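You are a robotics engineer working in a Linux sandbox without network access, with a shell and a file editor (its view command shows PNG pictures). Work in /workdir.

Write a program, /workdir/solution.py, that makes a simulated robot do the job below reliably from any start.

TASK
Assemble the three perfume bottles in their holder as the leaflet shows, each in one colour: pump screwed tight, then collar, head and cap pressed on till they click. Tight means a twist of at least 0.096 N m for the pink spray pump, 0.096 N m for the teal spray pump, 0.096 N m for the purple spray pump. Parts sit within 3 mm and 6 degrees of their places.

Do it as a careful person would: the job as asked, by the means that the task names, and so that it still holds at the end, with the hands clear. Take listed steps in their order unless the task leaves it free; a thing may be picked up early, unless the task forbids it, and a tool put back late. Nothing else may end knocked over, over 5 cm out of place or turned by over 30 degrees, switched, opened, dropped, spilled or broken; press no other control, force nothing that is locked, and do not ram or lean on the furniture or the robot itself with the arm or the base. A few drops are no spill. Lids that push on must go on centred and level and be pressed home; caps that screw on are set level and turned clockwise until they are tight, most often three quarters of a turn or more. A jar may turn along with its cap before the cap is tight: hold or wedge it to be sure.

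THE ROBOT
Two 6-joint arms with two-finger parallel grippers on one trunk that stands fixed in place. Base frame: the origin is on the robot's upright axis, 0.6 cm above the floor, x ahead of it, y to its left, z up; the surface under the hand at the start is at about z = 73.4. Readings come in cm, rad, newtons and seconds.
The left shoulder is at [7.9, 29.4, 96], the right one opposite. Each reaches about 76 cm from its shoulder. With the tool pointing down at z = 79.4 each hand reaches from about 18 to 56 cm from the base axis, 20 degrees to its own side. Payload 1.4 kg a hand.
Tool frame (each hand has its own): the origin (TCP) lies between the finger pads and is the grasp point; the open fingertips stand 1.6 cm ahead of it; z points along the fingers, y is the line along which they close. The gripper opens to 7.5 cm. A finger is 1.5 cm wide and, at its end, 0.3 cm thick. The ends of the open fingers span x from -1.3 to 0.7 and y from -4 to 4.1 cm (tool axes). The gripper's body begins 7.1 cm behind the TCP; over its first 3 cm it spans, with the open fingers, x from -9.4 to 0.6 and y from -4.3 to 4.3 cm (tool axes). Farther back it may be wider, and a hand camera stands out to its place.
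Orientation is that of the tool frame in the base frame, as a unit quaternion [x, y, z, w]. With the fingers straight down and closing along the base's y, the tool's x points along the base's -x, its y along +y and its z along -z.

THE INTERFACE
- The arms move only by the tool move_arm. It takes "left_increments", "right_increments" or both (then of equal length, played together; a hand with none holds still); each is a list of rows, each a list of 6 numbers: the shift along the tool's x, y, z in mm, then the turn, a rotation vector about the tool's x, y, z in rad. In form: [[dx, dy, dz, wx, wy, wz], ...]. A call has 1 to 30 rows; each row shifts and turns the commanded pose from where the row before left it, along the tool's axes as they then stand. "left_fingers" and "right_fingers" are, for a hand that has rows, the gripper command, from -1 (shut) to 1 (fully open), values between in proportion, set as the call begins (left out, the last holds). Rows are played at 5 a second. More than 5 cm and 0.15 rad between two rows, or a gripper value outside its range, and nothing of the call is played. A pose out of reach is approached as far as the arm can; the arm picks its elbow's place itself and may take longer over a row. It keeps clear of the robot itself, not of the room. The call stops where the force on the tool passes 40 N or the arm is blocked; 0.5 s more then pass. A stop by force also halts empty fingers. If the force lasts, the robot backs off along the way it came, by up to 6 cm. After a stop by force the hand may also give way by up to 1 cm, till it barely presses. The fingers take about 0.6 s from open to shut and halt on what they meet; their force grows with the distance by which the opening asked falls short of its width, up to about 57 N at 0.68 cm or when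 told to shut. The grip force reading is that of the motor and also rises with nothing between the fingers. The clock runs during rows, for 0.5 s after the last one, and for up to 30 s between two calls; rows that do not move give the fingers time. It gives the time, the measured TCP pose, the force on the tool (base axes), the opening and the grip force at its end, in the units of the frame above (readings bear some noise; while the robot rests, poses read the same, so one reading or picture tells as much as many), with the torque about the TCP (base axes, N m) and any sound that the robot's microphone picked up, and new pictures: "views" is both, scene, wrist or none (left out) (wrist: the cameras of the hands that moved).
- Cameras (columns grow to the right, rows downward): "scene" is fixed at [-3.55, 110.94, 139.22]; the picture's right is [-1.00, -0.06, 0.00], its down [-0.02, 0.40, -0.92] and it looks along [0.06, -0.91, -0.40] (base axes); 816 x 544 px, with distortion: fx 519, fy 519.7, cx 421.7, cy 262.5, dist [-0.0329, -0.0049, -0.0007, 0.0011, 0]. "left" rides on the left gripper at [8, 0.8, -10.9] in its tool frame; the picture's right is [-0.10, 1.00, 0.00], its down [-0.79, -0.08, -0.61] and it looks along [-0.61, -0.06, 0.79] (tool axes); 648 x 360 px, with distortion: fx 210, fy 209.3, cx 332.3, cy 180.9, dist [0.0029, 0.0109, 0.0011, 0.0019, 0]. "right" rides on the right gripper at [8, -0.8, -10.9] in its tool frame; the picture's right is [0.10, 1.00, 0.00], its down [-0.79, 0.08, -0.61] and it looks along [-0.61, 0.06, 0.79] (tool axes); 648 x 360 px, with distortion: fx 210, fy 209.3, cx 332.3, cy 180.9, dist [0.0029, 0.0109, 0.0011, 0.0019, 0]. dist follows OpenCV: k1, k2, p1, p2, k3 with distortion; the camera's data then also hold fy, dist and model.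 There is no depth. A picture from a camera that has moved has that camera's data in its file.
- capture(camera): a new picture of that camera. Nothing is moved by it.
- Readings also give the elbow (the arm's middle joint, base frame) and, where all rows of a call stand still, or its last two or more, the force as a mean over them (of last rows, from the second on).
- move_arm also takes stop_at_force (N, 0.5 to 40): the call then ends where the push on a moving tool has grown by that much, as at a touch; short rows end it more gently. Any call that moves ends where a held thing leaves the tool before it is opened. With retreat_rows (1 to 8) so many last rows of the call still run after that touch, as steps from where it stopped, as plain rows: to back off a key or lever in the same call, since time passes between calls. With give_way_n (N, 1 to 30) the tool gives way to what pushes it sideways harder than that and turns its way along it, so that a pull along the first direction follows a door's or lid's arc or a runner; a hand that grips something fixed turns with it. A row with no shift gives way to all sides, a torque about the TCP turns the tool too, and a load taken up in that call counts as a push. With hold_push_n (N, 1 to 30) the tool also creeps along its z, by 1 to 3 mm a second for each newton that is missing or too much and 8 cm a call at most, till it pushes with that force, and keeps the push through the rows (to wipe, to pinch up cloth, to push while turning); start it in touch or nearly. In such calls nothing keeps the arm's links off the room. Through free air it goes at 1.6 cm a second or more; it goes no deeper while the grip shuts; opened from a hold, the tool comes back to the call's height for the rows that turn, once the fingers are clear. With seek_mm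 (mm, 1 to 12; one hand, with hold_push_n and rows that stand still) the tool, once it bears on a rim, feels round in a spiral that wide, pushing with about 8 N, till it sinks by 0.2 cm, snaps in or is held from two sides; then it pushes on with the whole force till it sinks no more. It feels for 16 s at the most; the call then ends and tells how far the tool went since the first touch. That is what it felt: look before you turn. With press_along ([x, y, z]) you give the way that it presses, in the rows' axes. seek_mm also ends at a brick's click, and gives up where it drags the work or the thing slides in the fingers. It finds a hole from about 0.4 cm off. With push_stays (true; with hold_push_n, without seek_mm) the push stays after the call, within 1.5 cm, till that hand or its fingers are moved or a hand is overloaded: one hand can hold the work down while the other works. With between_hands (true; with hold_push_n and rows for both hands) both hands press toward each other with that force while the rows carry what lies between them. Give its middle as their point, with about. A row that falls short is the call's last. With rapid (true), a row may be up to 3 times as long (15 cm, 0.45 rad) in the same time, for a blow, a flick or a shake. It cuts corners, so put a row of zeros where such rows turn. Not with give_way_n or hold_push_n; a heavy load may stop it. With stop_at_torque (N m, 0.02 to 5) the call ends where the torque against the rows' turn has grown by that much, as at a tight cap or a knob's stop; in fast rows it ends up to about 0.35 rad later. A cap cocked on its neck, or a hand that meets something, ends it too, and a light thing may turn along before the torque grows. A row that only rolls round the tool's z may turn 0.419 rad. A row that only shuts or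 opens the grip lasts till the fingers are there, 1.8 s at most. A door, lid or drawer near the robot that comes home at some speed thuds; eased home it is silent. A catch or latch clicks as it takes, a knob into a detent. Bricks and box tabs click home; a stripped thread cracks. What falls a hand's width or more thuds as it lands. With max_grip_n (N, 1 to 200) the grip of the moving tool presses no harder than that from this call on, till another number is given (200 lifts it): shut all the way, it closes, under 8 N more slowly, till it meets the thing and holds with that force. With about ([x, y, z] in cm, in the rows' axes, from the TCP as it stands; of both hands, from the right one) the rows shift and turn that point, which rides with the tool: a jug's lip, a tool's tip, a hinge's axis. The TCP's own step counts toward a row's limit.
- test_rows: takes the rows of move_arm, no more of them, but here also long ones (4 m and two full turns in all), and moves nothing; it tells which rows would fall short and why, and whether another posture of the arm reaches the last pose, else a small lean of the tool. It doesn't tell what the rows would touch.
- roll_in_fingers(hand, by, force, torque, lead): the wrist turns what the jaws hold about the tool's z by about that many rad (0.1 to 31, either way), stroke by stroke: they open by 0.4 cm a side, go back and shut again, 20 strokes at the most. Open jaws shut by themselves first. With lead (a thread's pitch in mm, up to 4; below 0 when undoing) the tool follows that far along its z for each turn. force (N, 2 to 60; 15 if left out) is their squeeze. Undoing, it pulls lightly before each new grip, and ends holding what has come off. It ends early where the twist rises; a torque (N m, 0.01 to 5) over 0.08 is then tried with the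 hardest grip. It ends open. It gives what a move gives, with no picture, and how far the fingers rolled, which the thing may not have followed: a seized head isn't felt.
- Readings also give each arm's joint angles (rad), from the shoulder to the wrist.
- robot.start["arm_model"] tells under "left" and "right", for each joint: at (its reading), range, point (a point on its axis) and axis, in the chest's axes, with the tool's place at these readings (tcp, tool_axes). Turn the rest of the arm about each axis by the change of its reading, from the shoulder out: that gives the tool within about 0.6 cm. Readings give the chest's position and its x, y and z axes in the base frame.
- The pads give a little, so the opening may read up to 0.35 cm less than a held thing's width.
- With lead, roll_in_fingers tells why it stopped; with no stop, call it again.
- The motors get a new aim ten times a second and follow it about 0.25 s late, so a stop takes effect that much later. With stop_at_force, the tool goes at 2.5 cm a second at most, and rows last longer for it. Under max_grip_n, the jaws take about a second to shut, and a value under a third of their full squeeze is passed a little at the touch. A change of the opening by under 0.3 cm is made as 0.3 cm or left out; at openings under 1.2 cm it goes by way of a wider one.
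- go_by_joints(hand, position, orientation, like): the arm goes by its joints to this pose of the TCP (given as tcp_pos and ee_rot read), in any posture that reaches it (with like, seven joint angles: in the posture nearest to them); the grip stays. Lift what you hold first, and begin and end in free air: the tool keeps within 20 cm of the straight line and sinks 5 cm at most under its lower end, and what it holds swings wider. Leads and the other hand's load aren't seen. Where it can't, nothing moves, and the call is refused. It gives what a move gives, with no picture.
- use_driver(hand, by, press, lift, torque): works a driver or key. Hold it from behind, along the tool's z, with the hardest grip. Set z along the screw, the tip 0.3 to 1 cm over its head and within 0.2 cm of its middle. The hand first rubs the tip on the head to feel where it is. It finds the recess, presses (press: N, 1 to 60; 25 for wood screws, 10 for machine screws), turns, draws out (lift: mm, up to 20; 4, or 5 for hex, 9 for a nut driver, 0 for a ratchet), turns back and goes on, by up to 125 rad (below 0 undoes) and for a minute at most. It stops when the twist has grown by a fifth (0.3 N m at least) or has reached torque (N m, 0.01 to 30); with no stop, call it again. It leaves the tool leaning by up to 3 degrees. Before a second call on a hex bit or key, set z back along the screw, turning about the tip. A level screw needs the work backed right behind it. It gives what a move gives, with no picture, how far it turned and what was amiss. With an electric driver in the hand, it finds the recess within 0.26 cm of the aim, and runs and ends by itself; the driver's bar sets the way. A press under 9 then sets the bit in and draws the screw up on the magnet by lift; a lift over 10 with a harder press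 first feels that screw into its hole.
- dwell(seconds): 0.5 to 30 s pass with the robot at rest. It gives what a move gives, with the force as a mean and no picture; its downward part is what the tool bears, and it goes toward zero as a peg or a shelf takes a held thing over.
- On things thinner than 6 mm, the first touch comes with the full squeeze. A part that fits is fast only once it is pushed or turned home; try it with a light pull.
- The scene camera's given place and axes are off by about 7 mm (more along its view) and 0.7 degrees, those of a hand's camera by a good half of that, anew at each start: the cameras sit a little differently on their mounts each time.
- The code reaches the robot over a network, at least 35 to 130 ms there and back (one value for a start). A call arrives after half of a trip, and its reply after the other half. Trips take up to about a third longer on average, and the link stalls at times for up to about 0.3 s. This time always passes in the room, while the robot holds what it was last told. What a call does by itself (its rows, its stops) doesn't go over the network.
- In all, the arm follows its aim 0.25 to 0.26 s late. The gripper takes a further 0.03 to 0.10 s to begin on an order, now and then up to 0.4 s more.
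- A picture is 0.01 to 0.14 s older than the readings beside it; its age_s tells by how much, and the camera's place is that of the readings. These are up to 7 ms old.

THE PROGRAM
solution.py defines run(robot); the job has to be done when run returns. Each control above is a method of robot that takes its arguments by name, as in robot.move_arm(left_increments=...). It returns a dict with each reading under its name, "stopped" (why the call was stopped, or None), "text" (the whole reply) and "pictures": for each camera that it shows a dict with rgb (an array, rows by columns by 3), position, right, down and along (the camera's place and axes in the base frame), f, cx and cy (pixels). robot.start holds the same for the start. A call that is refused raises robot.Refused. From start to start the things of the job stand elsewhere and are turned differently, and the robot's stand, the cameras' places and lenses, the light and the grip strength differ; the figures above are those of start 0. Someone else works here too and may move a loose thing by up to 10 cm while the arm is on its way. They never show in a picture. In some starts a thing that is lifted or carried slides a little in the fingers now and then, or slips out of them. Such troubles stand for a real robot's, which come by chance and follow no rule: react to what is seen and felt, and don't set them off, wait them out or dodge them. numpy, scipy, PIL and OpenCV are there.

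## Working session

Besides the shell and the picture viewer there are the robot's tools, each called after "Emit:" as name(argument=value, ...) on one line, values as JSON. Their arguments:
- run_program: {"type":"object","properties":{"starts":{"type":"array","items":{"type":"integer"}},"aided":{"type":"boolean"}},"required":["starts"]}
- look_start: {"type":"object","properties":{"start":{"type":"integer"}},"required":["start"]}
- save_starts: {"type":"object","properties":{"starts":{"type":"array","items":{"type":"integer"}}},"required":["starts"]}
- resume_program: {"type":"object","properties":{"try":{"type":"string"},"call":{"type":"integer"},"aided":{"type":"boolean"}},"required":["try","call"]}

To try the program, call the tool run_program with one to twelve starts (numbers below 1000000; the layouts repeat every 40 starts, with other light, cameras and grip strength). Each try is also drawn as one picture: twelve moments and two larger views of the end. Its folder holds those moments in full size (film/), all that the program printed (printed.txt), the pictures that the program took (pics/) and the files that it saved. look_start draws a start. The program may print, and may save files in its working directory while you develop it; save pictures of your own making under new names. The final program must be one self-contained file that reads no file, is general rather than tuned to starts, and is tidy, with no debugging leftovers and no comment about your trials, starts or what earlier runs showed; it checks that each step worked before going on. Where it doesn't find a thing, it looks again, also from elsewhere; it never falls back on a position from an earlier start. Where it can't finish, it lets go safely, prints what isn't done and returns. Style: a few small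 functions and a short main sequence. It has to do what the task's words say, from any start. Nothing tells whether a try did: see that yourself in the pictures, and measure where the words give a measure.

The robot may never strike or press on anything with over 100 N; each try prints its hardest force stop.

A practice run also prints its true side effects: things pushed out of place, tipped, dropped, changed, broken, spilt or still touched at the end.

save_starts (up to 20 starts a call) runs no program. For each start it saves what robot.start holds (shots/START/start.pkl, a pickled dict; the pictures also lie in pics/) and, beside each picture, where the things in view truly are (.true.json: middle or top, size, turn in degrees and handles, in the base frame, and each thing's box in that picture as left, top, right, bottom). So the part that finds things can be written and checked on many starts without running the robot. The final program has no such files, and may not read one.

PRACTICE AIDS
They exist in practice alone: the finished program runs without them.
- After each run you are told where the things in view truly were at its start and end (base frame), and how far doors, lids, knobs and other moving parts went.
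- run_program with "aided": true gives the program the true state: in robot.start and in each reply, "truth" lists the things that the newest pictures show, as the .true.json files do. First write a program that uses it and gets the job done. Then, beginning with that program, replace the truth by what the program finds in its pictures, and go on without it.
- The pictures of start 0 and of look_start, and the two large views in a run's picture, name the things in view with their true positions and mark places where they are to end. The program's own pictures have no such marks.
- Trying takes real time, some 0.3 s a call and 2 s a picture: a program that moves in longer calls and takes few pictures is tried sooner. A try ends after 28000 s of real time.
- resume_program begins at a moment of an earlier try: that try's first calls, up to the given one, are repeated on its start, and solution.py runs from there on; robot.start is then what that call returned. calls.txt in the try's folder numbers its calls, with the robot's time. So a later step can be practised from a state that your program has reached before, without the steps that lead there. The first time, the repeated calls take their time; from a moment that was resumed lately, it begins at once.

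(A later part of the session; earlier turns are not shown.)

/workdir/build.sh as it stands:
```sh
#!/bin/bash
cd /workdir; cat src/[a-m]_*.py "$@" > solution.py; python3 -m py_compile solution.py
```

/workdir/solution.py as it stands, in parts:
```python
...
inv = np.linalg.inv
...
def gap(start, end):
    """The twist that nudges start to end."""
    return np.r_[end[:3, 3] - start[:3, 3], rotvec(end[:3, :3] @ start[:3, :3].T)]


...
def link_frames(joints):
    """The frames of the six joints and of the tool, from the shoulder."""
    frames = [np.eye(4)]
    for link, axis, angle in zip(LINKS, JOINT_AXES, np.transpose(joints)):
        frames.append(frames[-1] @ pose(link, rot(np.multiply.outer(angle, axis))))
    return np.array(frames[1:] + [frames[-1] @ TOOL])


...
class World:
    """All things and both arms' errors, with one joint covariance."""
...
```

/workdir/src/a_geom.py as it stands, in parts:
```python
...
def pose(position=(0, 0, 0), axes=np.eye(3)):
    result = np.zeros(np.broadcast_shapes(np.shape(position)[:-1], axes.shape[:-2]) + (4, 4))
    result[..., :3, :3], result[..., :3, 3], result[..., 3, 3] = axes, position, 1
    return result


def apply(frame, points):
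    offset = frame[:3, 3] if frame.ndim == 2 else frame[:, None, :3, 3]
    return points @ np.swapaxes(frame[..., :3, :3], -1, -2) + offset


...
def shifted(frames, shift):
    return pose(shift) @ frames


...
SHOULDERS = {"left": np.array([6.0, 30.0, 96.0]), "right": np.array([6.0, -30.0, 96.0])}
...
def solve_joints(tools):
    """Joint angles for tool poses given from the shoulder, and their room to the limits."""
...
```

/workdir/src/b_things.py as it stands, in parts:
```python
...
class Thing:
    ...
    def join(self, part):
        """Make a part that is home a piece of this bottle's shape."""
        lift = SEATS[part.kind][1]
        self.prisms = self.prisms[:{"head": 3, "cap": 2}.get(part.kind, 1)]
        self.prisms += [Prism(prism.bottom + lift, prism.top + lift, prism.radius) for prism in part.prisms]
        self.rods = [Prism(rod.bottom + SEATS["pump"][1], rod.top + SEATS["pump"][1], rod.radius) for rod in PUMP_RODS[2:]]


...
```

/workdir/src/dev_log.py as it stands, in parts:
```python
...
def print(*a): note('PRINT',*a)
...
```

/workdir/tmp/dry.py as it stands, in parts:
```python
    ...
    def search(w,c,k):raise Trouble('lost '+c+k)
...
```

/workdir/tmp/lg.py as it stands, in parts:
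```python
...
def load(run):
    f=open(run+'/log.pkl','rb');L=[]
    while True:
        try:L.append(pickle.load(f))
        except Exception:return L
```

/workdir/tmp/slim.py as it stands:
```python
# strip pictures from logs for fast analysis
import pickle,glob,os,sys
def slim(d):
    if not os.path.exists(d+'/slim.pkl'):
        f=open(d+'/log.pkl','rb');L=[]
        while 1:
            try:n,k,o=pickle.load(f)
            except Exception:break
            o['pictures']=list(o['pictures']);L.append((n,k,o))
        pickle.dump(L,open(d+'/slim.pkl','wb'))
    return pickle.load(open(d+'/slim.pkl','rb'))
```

```bash
cd /workdir/tmp && cat > q1.py <<'E'
from slim import *
import sys,collections
sys.path[:0]=['/workdir'];from solution import *
np.set_printoptions(precision=2,suppress=True,linewidth=170)
for run,calls in (('025_start24',range(319,343)),('025_start25',list(range(262,270))+[314,315,316])):
    L=slim('/workdir/runs/'+run)
    for n in calls:
        name,k,o=L[n]
        s='left' if 'left_increments' in k else 'right'
        rd=pose(o[s+'_tcp_pos'],Rotation.from_quat(o[s+'_ee_rot']).as_matrix())
        ex=[l for l in o['text'].split('\n') if not l.startswith(('left_','right_','chest','time','truth'))]
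        print(n,s,len(k[s+'_increments']),o[s+'_tcp_pos'],solve_joints(shifted(rd,-SHOULDERS[s]))[0],' '.join(ex)[:260] if 'reach' in o['text'] or o['stopped'] else '')
E
python q1.py; grep -l "reach$" /workdir/runs/02[2-5]*/notes.txt
```

```text
319 right 24 [27.35, 2.94, 84.84] [ 1.24  0.69 -0.04  0.99 -0.36 -1.04] 
320 right 1 [27.31, 2.95, 84.86] [ 1.24  0.69 -0.04  0.99 -0.36 -1.03] 
321 right 3 [27.41, 2.89, 84.63] [ 1.24  0.7  -0.04  0.99 -0.37 -1.04] right hand out of reach, approached as far as the arm can: row 1 (row 1: the arm would meet the robot's body; short by 1.4 cm and 0.0 rad) right joints allow a turn about the tool's z of: [3.142, -0.873]
322 right 1 [27.4, 2.9, 84.63] [ 1.24  0.7  -0.04  0.99 -0.37 -1.04] 
323 right 1 [27.36, 3.15, 82.2] [ 1.24  0.74 -0.01  0.92 -0.37 -1.04] right hand out of reach, approached as far as the arm can: row 1 (row 1: the arm would meet the robot's body; short by 1.2 cm and 0.0 rad) right joints allow a turn about the tool's z of: [3.142, 0.0]
324 right 1 [27.34, 3.14, 82.22] [ 1.24  0.74 -0.01  0.92 -0.37 -1.03] right hand out of reach, approached as far as the arm can: row 1 (row 1: the arm would meet the robot's body; short by 2.2 cm and 0.0 rad) right joints allow a turn about the tool's z of: [3.142, 0.0]
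325 right 1 [27.34, 3.14, 82.22] [ 1.24  0.74 -0.01  0.92 -0.37 -1.03] right hand out of reach, approached as far as the arm can: row 1 (row 1: the arm would meet the robot's body; short by 2.3 cm and 0.0 rad) right joints allow a turn about the tool's z of: [3.142, 0.0]
326 right 1 [27.34, 3.14, 82.22] [ 1.24  0.74 -0.01  0.92 -0.37 -1.03] right hand out of reach, approached as far as the arm can: row 1 (row 1: the arm would meet the robot's body; short by 2.2 cm and 0.0 rad) right joints allow a turn about the tool's z of: [3.142, 0.0]
327 right 1 [27.34, 3.14, 82.22] [ 1.24  0.74 -0.01  0.92 -0.37 -1.03] right hand out of reach, approached as far as the arm can: row 1 (row 1: the arm would meet the robot's body; short by 2.2 cm and 0.0 rad) right joints allow a turn about the tool's z of: [3.142, 0.0]
328 right 1 [27.34, 3.14, 82.22] [ 1.24  0.74 -0.01  0.92 -0.37 -1.03] right hand out of reach, approached as far as the arm can: row 1 (row 1: the arm would meet the robot's body; short by 2.2 cm and 0.0 rad) right joints allow a turn about the tool's z of: [3.142, 0.0]
329 right 1 [27.34, 3.14, 82.22] [ 1.24  0.74 -0.01  0.92 -0.37 -1.03] right hand out of reach, approached as far as the arm can: row 1 (row 1: the arm would meet the robot's body; short by 2.1 cm and 0.0 rad) right joints allow a turn about the tool's z of: [3.142, 0.0]
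330 right 1 [27.34, 3.14, 82.22] [ 1.24  0.74 -0.01  0.92 -0.37 -1.03] right hand out of reach, approached as far as the arm can: row 1 (row 1: the arm would meet the robot's body; short by 2.3 cm and 0.0 rad) right joints allow a turn about the tool's z of: [3.142, 0.0]
331 right 6 [27.34, 3.14, 82.22] [ 1.24  0.74 -0.01  0.92 -0.37 -1.03] right hand out of reach, approached as far as the arm can: row 1 (row 1: the arm would meet the robot's body; short by 0.9 cm and 0.0 rad) right joints allow a turn about the tool's z of: [3.142, 0.0]
332 right 1 [27.34, 3.14, 82.22] [ 1.24  0.74 -0.01  0.92 -0.37 -1.03] 
333 right 1 [27.34, 3.14, 82.22] [ 1.24  0.74 -0.01  0.92 -0.37 -1.03] right hand out of reach, approached as far as the arm can: row 1 (row 1: the arm would meet the robot's body; short by 4.8 cm and 0.0 rad) right joints allow a turn about the tool's z of: [3.142, 0.0]
334 right 1 [27.34, 3.14, 82.22] [ 1.24  0.74 -0.01  0.92 -0.37 -1.03] right hand out of reach, approached as far as the arm can: row 1 (row 1: the arm would meet the robot's body; short by 4.6 cm and 0.0 rad) right joints allow a turn about the tool's z of: [3.142, 0.0]
335 right 1 [27.34, 3.14, 82.22] [ 1.24  0.74 -0.01  0.92 -0.37 -1.03] right hand out of reach, approached as far as the arm can: row 1 (row 1: the arm would meet the robot's body; short by 4.6 cm and 0.0 rad) right joints allow a turn about the tool's z of: [3.142, 0.0]
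336 right 1 [27.34, 3.14, 82.22] [ 1.24  0.74 -0.01  0.92 -0.37 -1.03] right hand out of reach, approached as far as the arm can: row 1 (row 1: the arm would meet the robot's body; short by 4.7 cm and 0.0 rad) right joints allow a turn about the tool's z of: [3.142, 0.0]
337 right 1 [27.34, 3.14, 82.22] [ 1.24  0.74 -0.01  0.92 -0.37 -1.03] right hand out of reach, approached as far as the arm can: row 1 (row 1: the arm would meet the robot's body; short by 4.8 cm and 0.0 rad) right joints allow a turn about the tool's z of: [3.142, 0.0]
338 right 1 [27.34, 3.14, 82.22] [ 1.24  0.74 -0.01  0.92 -0.37 -1.03] right hand out of reach, approached as far as the arm can: row 1 (row 1: the arm would meet the robot's body; short by 4.6 cm and 0.0 rad) right joints allow a turn about the tool's z of: [3.142, 0.0]
339 right 1 [27.34, 3.14, 82.22] [ 1.24  0.74 -0.01  0.92 -0.37 -1.03] right hand out of reach, approached as far as the arm can: row 1 (row 1: the arm would meet the robot's body; short by 4.6 cm and 0.0 rad) right joints allow a turn about the tool's z of: [3.142, 0.0]
340 right 1 [27.34, 3.14, 82.22] [ 1.24  0.74 -0.01  0.92 -0.37 -1.03] right hand out of reach, approached as far as the arm can: row 1 (row 1: the arm would meet the robot's body; short by 4.4 cm and 0.0 rad) right joints allow a turn about the tool's z of: [3.142, 0.0]
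341 right 1 [27.34, 3.14, 82.22] [ 1.24  0.74 -0.01  0.92 -0.37 -1.03] 
342 right 7 [27.34, 3.15, 82.06] [ 1.24  0.75 -0.01  0.91 -0.37 -1.03] 
262 right 20 [20.57, 1.19, 87.29] [ 1.17  0.73 -0.25  1.32 -0.05 -0.09] right hand out of reach, approached as far as the arm can: row 20 (row 20: the arm would meet the robot's body; short by 0.6 cm and 0.017 rad) right joints allow a turn about the tool's z of: [2.094, -1.92]
263 right 1 [20.55, 1.2, 87.3] [ 1.17  0.73 -0.25  1.32 -0.05 -0.09] 
264 right 3 [20.57, 1.23, 87.28] [ 1.17  0.73 -0.25  1.32 -0.05 -0.09] right hand out of reach, approached as far as the arm can: row 1 (row 1: the arm would meet the robot's body; short by 1.6 cm and 0.0 rad) right joints allow a turn about the tool's z of: [2.094, -1.92]
265 right 1 [20.57, 1.23, 87.28] [ 1.17  0.73 -0.25  1.32 -0.05 -0.09] 
266 right 1 [20.14, 1.78, 83.4] [ 1.19  0.8  -0.21  1.21 -0.05 -0.09] 
267 right 1 [20.14, 1.86, 83.07] [ 1.19  0.8  -0.2   1.2  -0.05 -0.09] right hand out of reach, approached as far as the arm can: row 1 (row 1: the arm would meet the robot's body; short by 0.8 cm and 0.0 rad) right joints allow a turn about the tool's z of: [2.094, -0.175]
268 right 1 [20.15, 1.85, 83.08] [ 1.19  0.8  -0.2   1.2  -0.05 -0.09] right hand out of reach, approached as far as the arm can: row 1 (row 1: the arm would meet the robot's body; short by 1.0 cm and 0.0 rad) right joints allow a turn about the tool's z of: [2.094, -0.175]
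269 right 1 [20.15, 1.85, 83.08] [ 1.19  0.8  -0.2   1.2  -0.05 -0.09] right hand out of reach, approached as far as the arm can: row 1 (row 1: the arm would meet the robot's body; short by 1.2 cm and 0.0 rad) right joints allow a turn about the tool's z of: [2.094, -0.175]
314 right 1 [19.89, 1.61, 87.16] [ 1.2   0.75 -0.27  1.33 -0.05 -0.09] 
315 right 1 [19.89, 1.61, 87.15] [ 1.2   0.75 -0.27  1.33 -0.05 -0.09] 
316 right 3 [19.89, 1.61, 84.27] [ 1.19  0.79 -0.22  1.25 -0.05 -0.09] right joints allow a turn about the tool's z of: [2.094, -0.175] stops so far: 1 stopped in row 3 (right hand): the arm was blocked (arm near the robot's body); the commanded pose is now the measured one
/workdir/runs/025_start24/notes.txt
/workdir/runs/025_start25/notes.txt
/workdir/runs/025_start26/notes.txt
```

View /workdir/runs/025_start25/film.png

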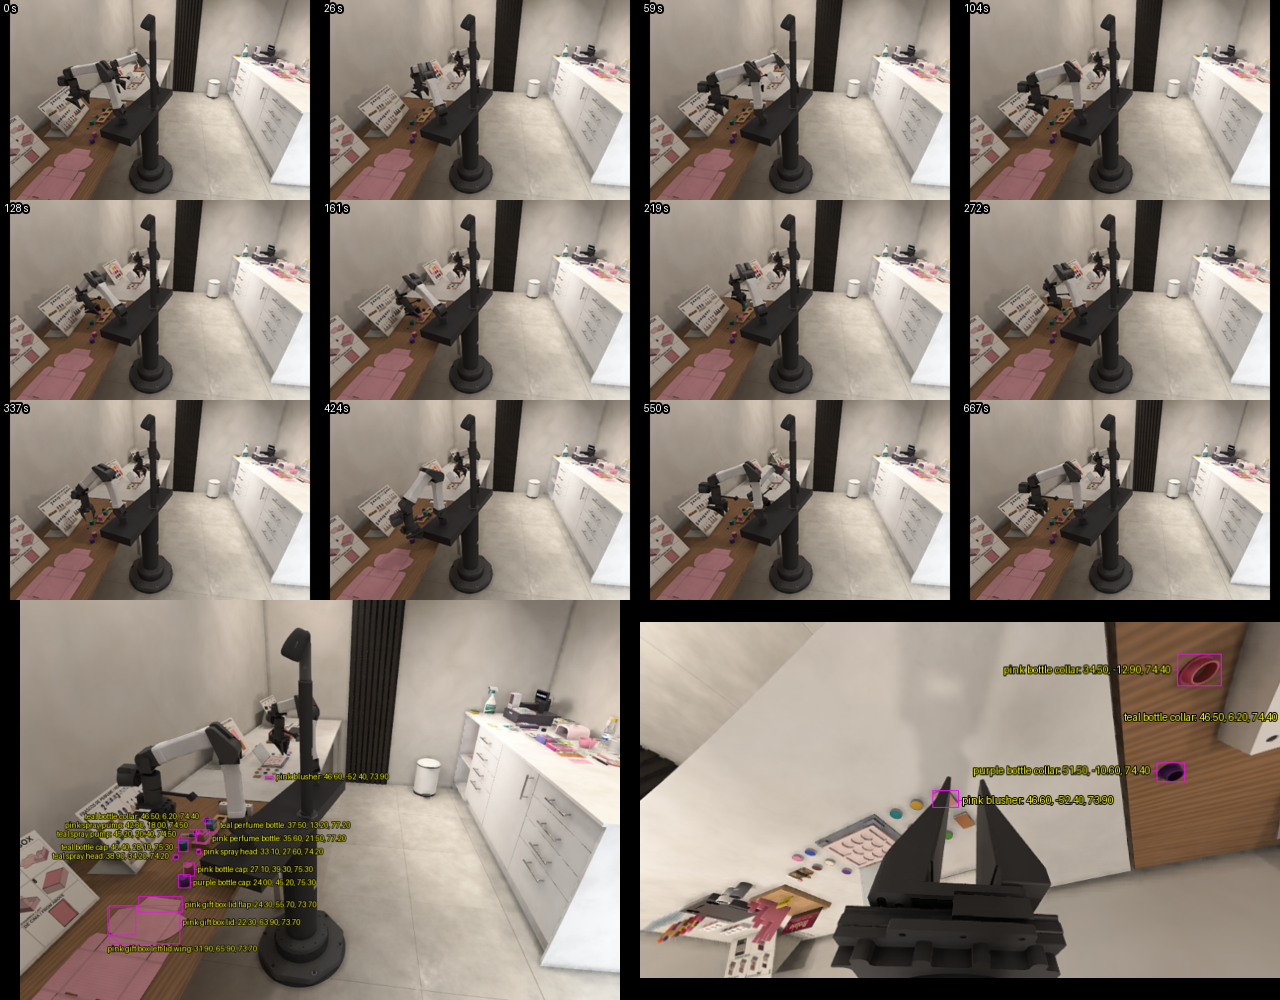

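```bash
cd /workdir && cp solution.py tmp/sol_025_plain.py && cp -r src tmp/src_v3 && cat > tmp/dev_map.py <<'E'

import re,pickle
def run(robot):
    w=World(robot);out=[]
    rng=np.random.default_rng(0)
    for a in w.arms[::-1]:
        sg=-np.sign(a.shoulder[1])
        cases=[(sh,el,p,0,0) for sh in (0.0,0.3,0.5,0.7,0.9,1.1,1.3) for el in (-0.9,-0.5,-0.2,0.1,0.5) for p in (1.57,)]
        cases+=[(0.75,-0.1,p,v,r) for p in (1.0,1.57,2.0) for v in (-0.4,0.4) for r in (-1.5,0,1.5)]
        for sh,el,p,v,r in cases if a.side=='right' else cases[10:25:2]:
            J=np.array([[sg*s,sh,el,np.clip(p-sh-el,-1.5,1.5),v,r] for s in np.arange(0.7,1.59,0.03)])
            P=shifted(link_frames(J)[6],a.shoulder);cur=a.reading;rows=[]
            for q in P:
                rows.append((gap(pose(),inv(cur)@q)*[10,10,10,1,1,1]).tolist());cur=q
            try:t=robot.test_rows(**{a.side+'_increments':rows})['text']
            except robot.Refused as e:t='REFUSED '+str(e)
            out.append((a.side,J,P,t))
    pickle.dump(out,open('map.pkl','wb'))
    print(out[12][3][:1500])
E
./build.sh tmp/dev_map.py
```

```text
(no output)
```

Emit:
run_program(starts=[25], aided=true)

```text
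start 25: the program ran to its end; ended at 8 s after 61 calls; force stops 0; side effects: none; picture: runs/026_start25/film.png
truly, at the start (base frame, cm): pink perfume bottle middle [19.1, 26.3, 76.6], turned -90.0 degrees; teal perfume bottle middle [25.6, 8.1, 76.6], turned 164.0 degrees; purple perfume bottle middle [20.8, -0.2, 76.6], turned 72.0 degrees; pink spray pump middle [40.8, 15.5, 76.7], turned -36.0 degrees; pink bottle collar middle [34.5, -12.9, 74.4], turned -121.0 degrees; pink spray head middle [33.1, 27.6, 74.2], turned -52.0 degrees; pink bottle cap middle [27.1, 39.3, 75.3], turned -77.0 degrees; teal spray pump middle [45.7, 18.4, 74.6], turned -165.0 degrees; teal bottle collar middle [46.5, 6.2, 74.4], turned -104.0 degrees; teal spray head middle [38.9, 34.2, 74.2], turned -63.0 degrees; teal bottle cap middle [40.4, 28.1, 75.3], turned 105.0 degrees; purple spray pump middle [27.3, 18.2, 74.6], turned -71.0 degrees; purple bottle collar middle [51.5, -10.6, 74.4], turned 34.0 degrees; purple spray head middle [32.2, 16.3, 74.2], turned -102.0 degrees; purple bottle cap middle [24.0, 45.2, 75.3], turned -152.0 degrees; pink gift box lid flap middle [24.3, 55.7, 73.7], turned to 0.0 degrees (shut 90.0, open 0.0)
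truly, at the end (base frame, cm): pink perfume bottle middle [19.1, 26.3, 76.6], turned -90.0 degrees; teal perfume bottle middle [25.6, 8.1, 76.6], turned 164.0 degrees; purple perfume bottle middle [20.8, -0.2, 76.6], turned 72.0 degrees; pink spray pump middle [40.8, 15.5, 76.7], turned -36.0 degrees; pink bottle collar middle [34.5, -12.9, 74.4], turned -121.0 degrees; pink spray head middle [33.1, 27.6, 74.2], turned -52.0 degrees; pink bottle cap middle [27.1, 39.3, 75.3], turned -77.0 degrees; teal spray pump middle [45.7, 18.4, 74.6], turned -165.0 degrees; teal bottle collar middle [46.5, 6.2, 74.4], turned -104.0 degrees; teal spray head middle [38.9, 34.2, 74.2], turned -63.0 degrees; teal bottle cap middle [40.4, 28.1, 75.3], turned 105.0 degrees; purple spray pump middle [27.3, 18.2, 74.6], turned -71.0 degrees; purple bottle collar middle [51.5, -10.6, 74.4], turned 34.0 degrees; purple spray head middle [32.2, 16.3, 74.2], turned -102.0 degrees; purple bottle cap middle [24.0, 45.2, 75.3], turned -152.0 degrees; pink gift box lid flap middle [24.3, 55.7, 73.7], turned to 0.0 degrees (shut 90.0, open 0.0)
truly, parts that move: pink gift box lid flap turns from 90 (shut) to 0 (open) degrees: 0 at the start, 0 to 0 on the way, 0 at the end
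every row is in reach
```

```bash
cd /workdir && ./build.sh && cd tmp && cat > q2.py <<'E'
import sys,pickle,re
sys.path[:0]=['/workdir'];from solution import *
np.set_printoptions(precision=2,suppress=True,linewidth=170)
out=pickle.load(open('/workdir/runs/026_start25/map.pkl','rb'))
for s,J,P,t in out:
    if 'every row' in t: continue
    print(s,J[0,1:],t[:200].replace('\n',' '))
print(len(out))
E
python q2.py
```

```text
right [ 0.  -0.9  1.5  0.   0. ] right hand would fall short: row 29, 30 (row 29: the arm would meet the robot's body; short by 0.8 cm and 0.035 rad; no clear posture reaches the last pose from here; it does with the tool turned by [
right [0.3  0.5  0.77 0.   0.  ] right hand would fall short: row 11, 12, 13, 14, 15, 16, 17, 18, 19, 20, 21, 22, 23, 24, 25, 26, 27, 28, 29, 30 (row 11: the arm would meet the robot's body; short by 0.3 cm and 0.017 rad; no clear po
right [0.5  0.1  0.97 0.   0.  ] right hand would fall short: row 16, 17, 18, 19, 20, 21, 22, 23, 24, 25, 26, 27, 28, 29, 30 (row 16: the arm would meet the robot's body; short by 0.7 cm and 0.017 rad; no clear posture reaches the la
right [0.5  0.5  0.57 0.   0.  ] right hand would fall short: row 11, 12, 13, 14, 15, 16, 17, 18, 19, 20, 21, 22, 23, 24, 25, 26, 27, 28, 29, 30 (row 11: the arm would meet the robot's body; short by 0.7 cm and 0.017 rad; no clear po
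right [ 0.7  -0.2   1.07  0.    0.  ] right hand would fall short: row 18, 19, 20, 21, 22, 23, 24, 25, 26, 27, 28, 29, 30 (row 18: the arm would meet the robot's body; short by 0.9 cm and 0.017 rad; no clear posture reaches the last pose 
right [0.7  0.1  0.77 0.   0.  ] right hand would fall short: row 15, 16, 17, 18, 19, 20, 21, 22, 23, 24, 25, 26, 27, 28, 29, 30 (row 15: the arm would meet the robot's body; short by 0.8 cm and 0.017 rad; no clear posture reaches th
right [0.7  0.5  0.37 0.   0.  ] right hand would fall short: row 11, 12, 13, 14, 15, 16, 17, 18, 19, 20, 21, 22, 23, 24, 25, 26, 27, 28, 29, 30 (row 11: the arm would meet the robot's body; short by 0.3 cm and 0.017 rad; no clear po
right [ 0.9  -0.5   1.17  0.    0.  ] right hand would fall short: row 19, 20, 21, 22, 23, 24, 25, 26, 27, 28, 29, 30 (row 19: the arm would meet the robot's body; short by 1.0 cm and 0.017 rad; no clear posture reaches the last pose from
right [ 0.9  -0.2   0.87  0.    0.  ] right hand would fall short: row 17, 18, 19, 20, 21, 22, 23, 24, 25, 26, 27, 28, 29, 30 (row 17: the arm would meet the robot's body; short by 0.9 cm and 0.017 rad; no clear posture reaches the last p
right [0.9  0.1  0.57 0.   0.  ] right hand would fall short: row 17, 18, 19, 20, 21, 22, 23, 24, 25, 26, 27, 28, 29, 30 (row 17: the arm would meet the robot's body; short by 0.6 cm and 0.017 rad; no clear posture reaches the last p
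right [0.9  0.5  0.17 0.   0.  ] right hand would fall short: row 15, 16, 17, 18, 19, 20, 21, 22, 23, 24, 25, 26, 27, 28, 29, 30 (row 15: the arm would meet the robot's body; short by 0.4 cm and 0.017 rad; no clear posture reaches th
right [ 1.1  -0.9   1.37  0.    0.  ] right hand would fall short: row 20, 21, 22, 23, 24, 25, 26, 27, 28, 29, 30 (row 20: the arm would meet the robot's body; short by 1.1 cm and 0.017 rad; no clear posture reaches the last pose from her
right [ 1.1  -0.5   0.97  0.    0.  ] right hand would fall short: row 18, 19, 20, 21, 22, 23, 24, 25, 26, 27, 28, 29, 30 (row 18: the arm would meet the robot's body; short by 0.7 cm and 0.017 rad; no clear posture reaches the last pose 
right [ 1.1  -0.2   0.67  0.    0.  ] right hand would fall short: row 19, 20, 21, 22, 23, 24, 25, 26, 27, 28, 29, 30 (row 19: the arm would meet the robot's body; short by 0.6 cm and 0.017 rad; no clear posture reaches the last pose from
right [1.1  0.1  0.37 0.   0.  ] right hand would fall short: row 18, 19, 20, 21, 22, 23, 24, 25, 26, 27, 28, 29, 30 (row 18: the arm would meet the robot's body; short by 1.0 cm and 0.035 rad; no clear posture reaches the last pose 
right [ 1.1   0.5  -0.03  0.    0.  ] right hand would fall short: row 14, 15, 16, 17, 18, 19, 20, 21, 22, 23, 24, 25, 26, 27, 28, 29, 30 (row 14: the arm would meet the robot's body; short by 0.8 cm and 0.035 rad; no clear posture reache
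right [ 1.3  -0.9   1.17  0.    0.  ] right hand would fall short: row 19, 20, 21, 22, 23, 24, 25, 26, 27, 28, 29, 30 (row 19: the arm would meet the robot's body; short by 1.0 cm and 0.017 rad; no clear posture reaches the last pose from
right [ 1.3  -0.5   0.77  0.    0.  ] right hand would fall short: row 21, 22, 23, 24, 25, 26, 27, 28, 29, 30 (row 21: the arm would meet the robot's body; short by 1.2 cm and 0.035 rad; no clear posture reaches the last pose from here)
right [ 1.3  -0.2   0.47  0.    0.  ] right hand would fall short: row 19, 20, 21, 22, 23, 24, 25, 26, 27, 28, 29, 30 (row 19: the arm would meet the robot's body; short by 1.0 cm and 0.035 rad; no clear posture reaches the last pose from
right [1.3  0.1  0.17 0.   0.  ] right hand would fall short: row 17, 18, 19, 20, 21, 22, 23, 24, 25, 26, 27, 28, 29, 30 (row 17: the arm would meet the robot's body; short by 0.7 cm and 0.017 rad; no clear posture reaches the last p
right [ 1.3   0.5  -0.23  0.    0.  ] right hand would fall short: row 1, 2, 3, 4, 5, 6, 7, 8, 9, 10, 11, 12, 13, 14, 15, 16, 17, 18, 19, 20, 21, 22, 23, 24, 25, 26, 27, 28, 29, 30 (row 1: the arm would meet the robot's body; short by 21.
right [ 0.75 -0.1   0.35 -0.4  -1.5 ] right hand would fall short: row 23, 24, 25, 26, 27, 28, 29, 30 (row 23: the arm would meet the robot's body; short by 0.9 cm and 0.017 rad; no clear posture reaches the last pose from here)
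right [ 0.75 -0.1   0.35 -0.4   0.  ] right hand would fall short: row 23, 24, 25, 26, 27, 28, 29, 30 (row 23: the arm would meet the robot's body; short by 1.6 cm and 0.035 rad; no clear posture reaches the last pose from here)
right [ 0.75 -0.1   0.35 -0.4   1.5 ] right hand would fall short: row 23, 24, 25, 26, 27, 28, 29, 30 (row 23: the arm would meet the robot's body; short by 1.2 cm and 0.017 rad; no clear posture reaches the last pose from here)
right [ 0.75 -0.1   0.35  0.4  -1.5 ] right hand would fall short: row 20, 21, 22, 23, 24, 25, 26, 27, 28, 29, 30 (row 20: the arm would meet the robot's body; short by 1.4 cm and 0.035 rad; no clear posture reaches the last pose from her
right [ 0.75 -0.1   0.35  0.4   0.  ] right hand would fall short: row 17, 18, 19, 20, 21, 22, 23, 24, 25, 26, 27, 28, 29, 30 (row 17: the arm would meet the robot's body; short by 1.0 cm and 0.017 rad; no clear posture reaches the last p
right [ 0.75 -0.1   0.35  0.4   1.5 ] right hand would fall short: row 17, 18, 19, 20, 21, 22, 23, 24, 25, 26, 27, 28, 29, 30 (row 17: the arm would meet the robot's body; short by 1.5 cm and 0.035 rad; no clear posture reaches the last p
right [ 0.75 -0.1   0.92 -0.4  -1.5 ] right hand would fall short: row 21, 22, 23, 24, 25, 26, 27, 28, 29, 30 (row 21: the arm would meet the robot's body; short by 1.3 cm and 0.035 rad; no clear posture reaches the last pose from here)
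right [ 0.75 -0.1   0.92 -0.4   0.  ] right hand would fall short: row 20, 21, 22, 23, 24, 25, 26, 27, 28, 29, 30 (row 20: the arm would meet the robot's body; short by 0.7 cm and 0.017 rad; no clear posture reaches the last pose from her
right [ 0.75 -0.1   0.92 -0.4   1.5 ] right hand would fall short: row 21, 22, 23, 24, 25, 26, 27, 28, 29, 30 (row 21: the arm would meet the robot's body; short by 0.5 cm and 0.017 rad; no clear posture reaches the last pose from here)
right [ 0.75 -0.1   0.92  0.4  -1.5 ] right hand would fall short: row 16, 17, 18, 19, 20, 21, 22, 23, 24, 25, 26, 27, 28, 29, 30 (row 16: the arm would meet the robot's body; short by 0.4 cm and 0.017 rad; no clear posture reaches the la
right [ 0.75 -0.1   0.92  0.4   0.  ] right hand would fall short: row 12, 13, 14, 15, 16, 17, 18, 19, 20, 21, 22, 23, 24, 25, 26, 27, 28, 29, 30 (row 12: the arm would meet the robot's body; short by 0.3 cm and 0.0 rad; no clear posture 
right [ 0.75 -0.1   0.92  0.4   1.5 ] right hand would fall short: row 12, 13, 14, 15, 16, 17, 18, 19, 20, 21, 22, 23, 24, 25, 26, 27, 28, 29, 30 (row 12: the arm would meet the robot's body; short by 0.5 cm and 0.017 rad; no clear postur
right [ 0.75 -0.1   1.35 -0.4  -1.5 ] right hand would fall short: row 1, 22, 23, 24, 25, 26, 27, 28, 29, 30 (row 1: joint 4 at its end (1 is at the shoulder); short by 13.3 cm and 1.449 rad; no clear posture reaches the last pose from he
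right [ 0.75 -0.1   1.35 -0.4   0.  ] right hand would fall short: row 20, 21, 22, 23, 24, 25, 26, 27, 28, 29, 30 (row 20: the arm would meet the robot's body; short by 0.4 cm and 0.017 rad; no clear posture reaches the last pose from her
right [ 0.75 -0.1   1.35 -0.4   1.5 ] right hand would fall short: row 21, 22, 23, 24, 25, 26, 27, 28, 29, 30 (row 21: the arm would meet the robot's body; short by 1.3 cm and 0.035 rad; no clear posture reaches the last pose from here)
right [ 0.75 -0.1   1.35  0.4  -1.5 ] right hand would fall short: row 14, 15, 16, 17, 18, 19, 20, 21, 22, 23, 24, 25, 26, 27, 28, 29, 30 (row 14: the arm would meet the robot's body; short by 1.0 cm and 0.035 rad; no clear posture reache
right [ 0.75 -0.1   1.35  0.4   0.  ] right hand would fall short: row 14, 15, 16, 17, 18, 19, 20, 21, 22, 23, 24, 25, 26, 27, 28, 29, 30 (row 14: the arm would meet the robot's body; short by 1.0 cm and 0.035 rad; no clear posture reache
right [ 0.75 -0.1   1.35  0.4   1.5 ] right hand would fall short: row 11, 12, 13, 14, 15, 16, 17, 18, 19, 20, 21, 22, 23, 24, 25, 26, 27, 28, 29, 30 (row 11: the arm would meet the robot's body; short by 0.5 cm and 0.017 rad; no clear po
left [ 0.5 -0.9  1.5  0.   0. ] left hand would fall short: row 1, 2, 3, 4, 5, 6, 7, 8, 9, 10, 11, 12, 13, 14, 15, 16, 17, 18, 19, 20, 21, 22, 23, 24, 25, 26, 27, 28, 29, 30 (row 1: the arm would meet the other arm; short by 13.1 cm
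left [ 0.5  -0.2   1.27  0.    0.  ] left hand would fall short: row 1, 2, 3, 4, 5, 6, 7, 8, 9, 10, 11, 12, 13, 14, 15, 16, 17, 18, 19, 20, 21, 22, 23, 24, 25, 26, 27, 28, 29, 30 (row 1: the arm would meet the other arm; short by 7.5 cm 
left [0.5  0.5  0.57 0.   0.  ] left hand would fall short: row 1, 2, 3, 4, 5, 6, 7, 8, 9, 10, 11, 12, 13, 14, 15, 16, 17, 18, 19, 20, 21, 22, 23, 24, 25, 26, 27, 28, 29, 30 (row 1: the arm would meet the other arm; short by 3.5 cm 
left [ 0.7  -0.5   1.37  0.    0.  ] left hand would fall short: row 1, 2, 3, 4, 5, 6, 7, 8, 9, 10, 11, 12, 13, 14, 15, 16, 17, 18, 19, 20, 21, 22, 23, 24, 25, 26, 27, 28, 29, 30 (row 1: the arm would meet the other arm; short by 9.3 cm 
left [0.7  0.1  0.77 0.   0.  ] left hand would fall short: row 1, 2, 3, 4, 5, 6, 7, 8, 9, 10, 11, 12, 13, 14, 15, 16, 17, 18, 19, 20, 21, 22, 23, 24, 25, 26, 27, 28, 29, 30 (row 1: the arm would meet the other arm; short by 8.9 cm 
left [ 0.9 -0.9  1.5  0.   0. ] left hand would fall short: row 1, 2, 3, 4, 5, 6, 7, 8, 9, 10, 11, 12, 13, 14, 15, 16, 17, 18, 19, 20, 21, 22, 23, 24, 25, 26, 27, 28, 29, 30 (row 1: the arm would meet the other arm; short by 10.3 cm
left [ 0.9  -0.2   0.87  0.    0.  ] left hand would fall short: row 1, 2, 3, 4, 5, 6, 7, 8, 9, 10, 11, 12, 13, 14, 15, 16, 17, 18, 19, 20, 21, 22, 23, 24, 25, 26, 27, 28, 29, 30 (row 1: the arm would meet the other arm; short by 11.1 cm
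left [0.9  0.5  0.17 0.   0.  ] left hand would fall short: row 3, 4, 5, 6, 7, 8, 9, 10, 11, 12, 13, 14, 15, 16, 17, 18, 19, 20, 21, 22, 23, 24, 25, 26, 27, 28, 29, 30 (row 3: the arm would meet the other arm; short by 0.7 cm and 0.
61
```

```bash
cd /workdir/tmp && cat > q2.py <<'E'
import sys,pickle,re
sys.path[:0]=['/workdir'];from solution import *
np.set_printoptions(precision=1,suppress=True,linewidth=170)
out=pickle.load(open('/workdir/runs/026_start25/map.pkl','rb'))
for s,J,P,t in out:
    if s=='left':continue
    m=re.search(r'short: row ([\d, ]+)',t)
    rows=[int(x) for x in m[1].replace(',',' ').split()] if m else [31]
    k=[r for r in rows if r>1][0]-1
    if k==1:continue
    F=shifted(link_frames(J[min(k,29)]),SHOULDERS[s])
    print('free' if k==30 else '    ',np.round(J[min(k,29)],2).tolist(),'elb',F[2,:3,3],'w3',F[3,:3,3],'w4',F[4,:3,3],'body',apply(F[6],np.array([-4.4,0,-9])),'tcp',F[6,:3,3])
E
python q2.py
```

```text
     [1.54, 0.0, -0.9, 1.5, 0.0, 0.0] elb [  6.1 -28.  122.4] w3 [  6.4 -17.5 145.3] w4 [  6.6 -11.4 141.1] body [  6.8  -5.1 136.8] tcp [  6.9  -0.1 128.1]
free [1.57, 0.0, -0.5, 1.5, 0.0, 0.0] elb [  6.  -28.  122.4] w3 [  6.   -9.4 139.4] w4 [  6.   -5.4 133.2] body [  6.   -1.3 126.8] tcp [  6.   -0.1 116.8]
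free [1.57, 0.0, -0.2, 1.5, 0.0, 0.0] elb [  6.  -28.  122.4] w3 [  6.   -5.2 133.1] w4 [  6.   -3.2 126. ] body [  6.   -1.2 118.7] tcp [  6.   -3.  108.8]
free [1.57, 0.0, 0.1, 1.47, 0.0, 0.0] elb [  6.  -28.  122.4] w3 [  6.   -3.  125.9] w4 [  6.   -3.  118.5] body [  6.   -3.  110.9] tcp [  6.   -7.4 101.9]
free [1.57, 0.0, 0.5, 1.07, 0.0, 0.0] elb [  6.  -28.  122.4] w3 [  6.   -3.6 115.9] w4 [  6.   -3.6 108.5] body [  6.   -3.6 100.9] tcp [ 6.  -8.  91.9]
free [1.57, 0.3, -0.9, 1.5, 0.0, 0.0] elb [  6.  -20.2 121.2] w3 [  6.   -3.4 140. ] w4 [  6.    1.2 134.2] body [  6.    6.  128.2] tcp [  6.    8.1 118.4]
free [1.57, 0.3, -0.5, 1.5, 0.0, 0.0] elb [  6.  -20.2 121.2] w3 [  6.    2.6 132. ] w4 [  6.    4.6 124.8] body [  6.    6.6 117.5] tcp [  6.    4.8 107.6]
free [1.57, 0.3, -0.2, 1.47, 0.0, 0.0] elb [  6.  -20.2 121.2] w3 [  6.    4.8 124.7] w4 [  6.    4.8 117.3] body [  6.    4.8 109.7] tcp [  6.    0.4 100.7]
free [1.57, 0.3, 0.1, 1.17, 0.0, 0.0] elb [  6.  -20.2 121.2] w3 [  6.    4.7 117.2] w4 [  6.    4.7 109.8] body [  6.    4.7 102.2] tcp [ 6.   0.3 93.2]
     [1.0, 0.3, 0.5, 0.77, 0.0, 0.0] elb [ 11.3 -21.8 121.2] w3 [ 22.8  -3.8 107.8] w4 [ 22.8  -3.8 100.4] body [22.9 -3.8 92.8] tcp [20.5 -7.5 83.8]
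free [1.57, 0.5, -0.9, 1.5, 0.0, 0.0] elb [  6.  -15.3 119.2] w3 [  6.    4.9 134.2] w4 [  6.    8.2 127.6] body [  6.   11.7 120.8] tcp [  6.   11.9 110.8]
free [1.57, 0.5, -0.5, 1.5, 0.0, 0.0] elb [  6.  -15.3 119.2] w3 [  6.    9.2 125.2] w4 [  6.    9.7 117.8] body [  6.   10.2 110.2] tcp [  6.    6.5 100.9]
free [1.57, 0.5, -0.2, 1.27, 0.0, 0.0] elb [  6.  -15.3 119.2] w3 [  6.    9.8 117.7] w4 [  6.    9.8 110.3] body [  6.    9.8 102.6] tcp [ 6.   5.5 93.6]
     [1.15, 0.5, 0.1, 0.97, 0.0, 0.0] elb [ 12.  -16.6 119.2] w3 [ 21.6   4.9 110.3] w4 [ 21.6   4.9 102.9] body [21.6  4.9 95.3] tcp [19.8  0.9 86.3]
     [1.0, 0.5, 0.5, 0.57, 0.0, 0.0] elb [ 13.9 -17.7 119.2] w3 [ 23.8  -2.3 101.8] w4 [23.8 -2.3 94.4] body [23.8 -2.3 86.8] tcp [21.4 -6.  77.8]
free [1.57, 0.7, -0.9, 1.5, 0.0, 0.0] elb [  6.  -11.  116.2] w3 [  6.   11.8 126.9] w4 [  6.   13.8 119.8] body [  6.   15.8 112.5] tcp [  6.   14.  102.6]
free [1.57, 0.7, -0.5, 1.37, 0.0, 0.0] elb [  6.  -11.  116.2] w3 [  6.   14.2 117.2] w4 [  6.   14.2 109.8] body [  6.   14.2 102.2] tcp [ 6.   9.8 93.2]
     [1.21, 0.7, -0.2, 1.07, 0.0, 0.0] elb [ 12.7 -12.2 116.2] w3 [ 21.3  10.6 109.7] w4 [ 21.3  10.6 102.3] body [21.3 10.6 94.7] tcp [19.8  6.5 85.7]
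     [1.12, 0.7, 0.1, 0.77, 0.0, 0.0] elb [ 14.3 -12.9 116.2] w3 [ 23.6   6.3 102.8] w4 [23.6  6.4 95.4] body [23.6  6.4 87.8] tcp [21.7  2.4 78.8]
     [1.0, 0.7, 0.5, 0.37, 0.0, 0.0] elb [ 16.3 -14.  116.2] w3 [24.1 -1.8 95.5] w4 [24.1 -1.8 88.1] body [24.1 -1.8 80.5] tcp [21.7 -5.5 71.5]
free [1.57, 0.9, -0.9, 1.5, 0.0, 0.0] elb [  6.   -7.3 112.4] w3 [  6.   17.2 118.4] w4 [  6.   17.7 111. ] body [  6.   18.2 103.4] tcp [ 6.  14.5 94.1]
     [1.24, 0.9, -0.5, 1.17, 0.0, 0.0] elb [ 13.4  -8.5 112.4] w3 [ 21.5  15.  108.4] w4 [ 21.5  15.  101. ] body [21.5 15.  93.4] tcp [20.  10.9 84.4]
     [1.18, 0.9, -0.2, 0.87, 0.0, 0.0] elb [ 14.6  -9.  112.4] w3 [ 23.2  11.9 101.2] w4 [23.3 11.9 93.8] body [23.3 11.9 86.2] tcp [21.6  7.8 77.2]
     [1.18, 0.9, 0.1, 0.57, 0.0, 0.0] elb [ 14.6  -9.  112.4] w3 [21.6  7.9 95. ] w4 [21.6  7.9 87.6] body [21.6  7.9 80. ] tcp [19.9  3.8 71. ]
     [1.12, 0.9, 0.5, 0.17, 0.0, 0.0] elb [ 15.9  -9.6 112.4] w3 [20.3 -0.5 89.3] w4 [20.3 -0.5 81.9] body [20.3 -0.5 74.3] tcp [18.4 -4.5 65.3]
     [1.27, 1.1, -0.9, 1.37, 0.0, 0.0] elb [ 13.6  -5.6 108. ] w3 [ 21.   18.5 109. ] w4 [ 21.   18.5 101.6] body [21.  18.5 94. ] tcp [19.7 14.3 85. ]
     [1.21, 1.1, -0.5, 0.97, 0.0, 0.0] elb [ 15.   -6.1 108. ] w3 [23.3 16.  99.1] w4 [23.3 16.  91.7] body [23.4 16.  84.1] tcp [21.8 11.9 75.1]
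     [1.24, 1.1, -0.2, 0.67, 0.0, 0.0] elb [ 14.3  -5.9 108. ] w3 [20.8 13.  92.5] w4 [20.8 13.  85.1] body [20.8 13.  77.5] tcp [19.3  8.8 68.5]
     [1.21, 1.1, 0.1, 0.37, 0.0, 0.0] elb [ 15.   -6.1 108. ] w3 [20.1  7.4 87.3] w4 [20.1  7.4 79.9] body [20.1  7.4 72.3] tcp [18.6  3.3 63.3]
     [1.09, 1.1, 0.5, -0.03, 0.0, 0.0] elb [ 17.8  -7.4 108. ] w3 [20.2 -2.7 83.3] w4 [20.3 -2.7 75.9] body [20.3 -2.7 68.3] tcp [18.2 -6.6 59.3]
     [1.24, 1.3, -0.9, 1.17, 0.0, 0.0] elb [ 14.9  -4.  103.1] w3 [23.  19.5 99. ] w4 [23.  19.5 91.6] body [23.  19.5 84. ] tcp [21.6 15.4 75. ]
     [1.3, 1.3, -0.5, 0.77, 0.0, 0.0] elb [ 13.3  -3.6 103.1] w3 [19.1 17.  89.7] w4 [19.1 17.  82.3] body [19.1 17.  74.6] tcp [17.9 12.8 65.6]
     [1.24, 1.3, -0.2, 0.47, 0.0, 0.0] elb [ 14.9  -4.  103.1] w3 [20.3 11.5 83.9] w4 [20.3 11.5 76.5] body [20.3 11.5 68.9] tcp [18.8  7.4 59.9]
     [1.18, 1.3, 0.1, 0.17, 0.0, 0.0] elb [ 16.5  -4.6 103.1] w3 [20.3  4.7 79.9] w4 [20.3  4.7 72.5] body [20.3  4.7 64.9] tcp [18.6  0.6 55.9]
     [1.36, 0.75, -0.1, 0.35, -0.4, -1.5] elb [ 10.2 -10.4 115.3] w3 [ 15.   12.2 105.3] w4 [15.9 16.1 99. ] body [19.6 19.2 93.1] tcp [27.6 20.8 87.4]
     [1.36, 0.75, -0.1, 0.35, -0.4, 0.0] elb [ 10.2 -10.4 115.3] w3 [ 15.   12.2 105.3] w4 [15.9 16.1 99. ] body [19.6 19.2 93.1] tcp [23.2 19.2 83.8]
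     [1.36, 0.75, -0.1, 0.35, -0.4, 1.5] elb [ 10.2 -10.4 115.3] w3 [ 15.   12.2 105.3] w4 [15.9 16.1 99. ] body [19.6 19.2 93.1] tcp [20.1 24.3 84.5]
     [1.27, 0.75, -0.1, 0.35, 0.4, -1.5] elb [ 11.9 -10.9 115.3] w3 [ 18.8  11.2 105.3] w4 [20. 15. 99.] body [18.3 19.5 93.1] tcp [20.3 24.3 84.5]
     [1.18, 0.75, -0.1, 0.35, 0.4, 0.0] elb [ 13.6 -11.5 115.3] w3 [ 22.4   9.9 105.3] w4 [24.  13.6 99. ] body [22.7 18.2 93.1] tcp [19.7 20.3 83.8]
     [1.18, 0.75, -0.1, 0.35, 0.4, 1.5] elb [ 13.6 -11.5 115.3] w3 [ 22.4   9.9 105.3] w4 [24.  13.6 99. ] body [22.7 18.2 93.1] tcp [16.9 24.1 87.4]
     [1.3, 0.75, -0.1, 0.92, -0.4, -1.5] elb [ 11.3 -10.7 115.3] w3 [ 17.5  11.6 105.3] w4 [17.5 11.6 97.9] body [20.4 10.8 90.8] tcp [27.6  8.5 84.3]
     [1.27, 0.75, -0.1, 0.92, -0.4, 0.0] elb [ 11.9 -10.9 115.3] w3 [ 18.8  11.2 105.3] w4 [18.8 11.2 97.9] body [21.6 10.3 90.8] tcp [23.7  5.1 82.5]
     [1.3, 0.75, -0.1, 0.92, -0.4, 1.5] elb [ 11.3 -10.7 115.3] w3 [ 17.5  11.6 105.3] w4 [17.5 11.6 97.9] body [20.4 10.8 90.8] tcp [19.8 10.6 80.8]
     [1.15, 0.75, -0.1, 0.92, 0.4, -1.5] elb [ 14.2 -11.7 115.3] w3 [ 23.6   9.4 105.3] w4 [23.6  9.4 97.9] body [20.9 10.6 90.8] tcp [21.3 10.1 80.8]
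     [1.03, 0.75, -0.1, 0.92, 0.4, 0.0] elb [ 16.3 -12.9 115.3] w3 [ 28.2   7.  105.3] w4 [28.2  7.  97.9] body [25.7  8.5 90.8] tcp [20.4  6.6 82.5]
     [1.03, 0.75, -0.1, 0.92, 0.4, 1.5] elb [ 16.3 -12.9 115.3] w3 [ 28.2   7.  105.3] w4 [28.2  7.  97.9] body [25.7  8.5 90.8] tcp [19.  12.1 84.3]
     [1.33, 0.75, -0.1, 1.35, -0.4, -1.5] elb [ 10.8 -10.6 115.3] w3 [ 16.3  11.9 105.3] w4 [15.6  8.9 98.5] body [17.7  5.3 92.1] tcp [24.3  0.6 86.3]
     [1.27, 0.75, -0.1, 1.35, -0.4, 0.0] elb [ 11.9 -10.9 115.3] w3 [ 18.8  11.2 105.3] w4 [17.9  8.3 98.5] body [19.8  4.6 92.1] tcp [21.  -3.6 86.4]
     [1.3, 0.75, -0.1, 1.35, -0.4, 1.5] elb [ 11.3 -10.7 115.3] w3 [ 17.5  11.6 105.3] w4 [16.7  8.6 98.5] body [18.8  5.  92.1] tcp [17.1  0.8 83.2]
     [1.09, 0.75, -0.1, 1.35, 0.4, -1.5] elb [ 15.2 -12.3 115.3] w3 [ 25.9   8.2 105.3] w4 [24.5  5.5 98.5] body [20.5  4.3 92.1] tcp [19.   0.1 83.2]
     [1.09, 0.75, -0.1, 1.35, 0.4, 0.0] elb [ 15.2 -12.3 115.3] w3 [ 25.9   8.2 105.3] w4 [24.5  5.5 98.5] body [20.5  4.3 92.1] tcp [14.  -0.7 86.4]
     [1.0, 0.75, -0.1, 1.35, 0.4, 1.5] elb [ 16.8 -13.2 115.3] w3 [ 29.3   6.3 105.3] w4 [27.6  3.7 98.5] body [23.6  2.8 92.1] tcp [15.6  4.4 86.3]
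```

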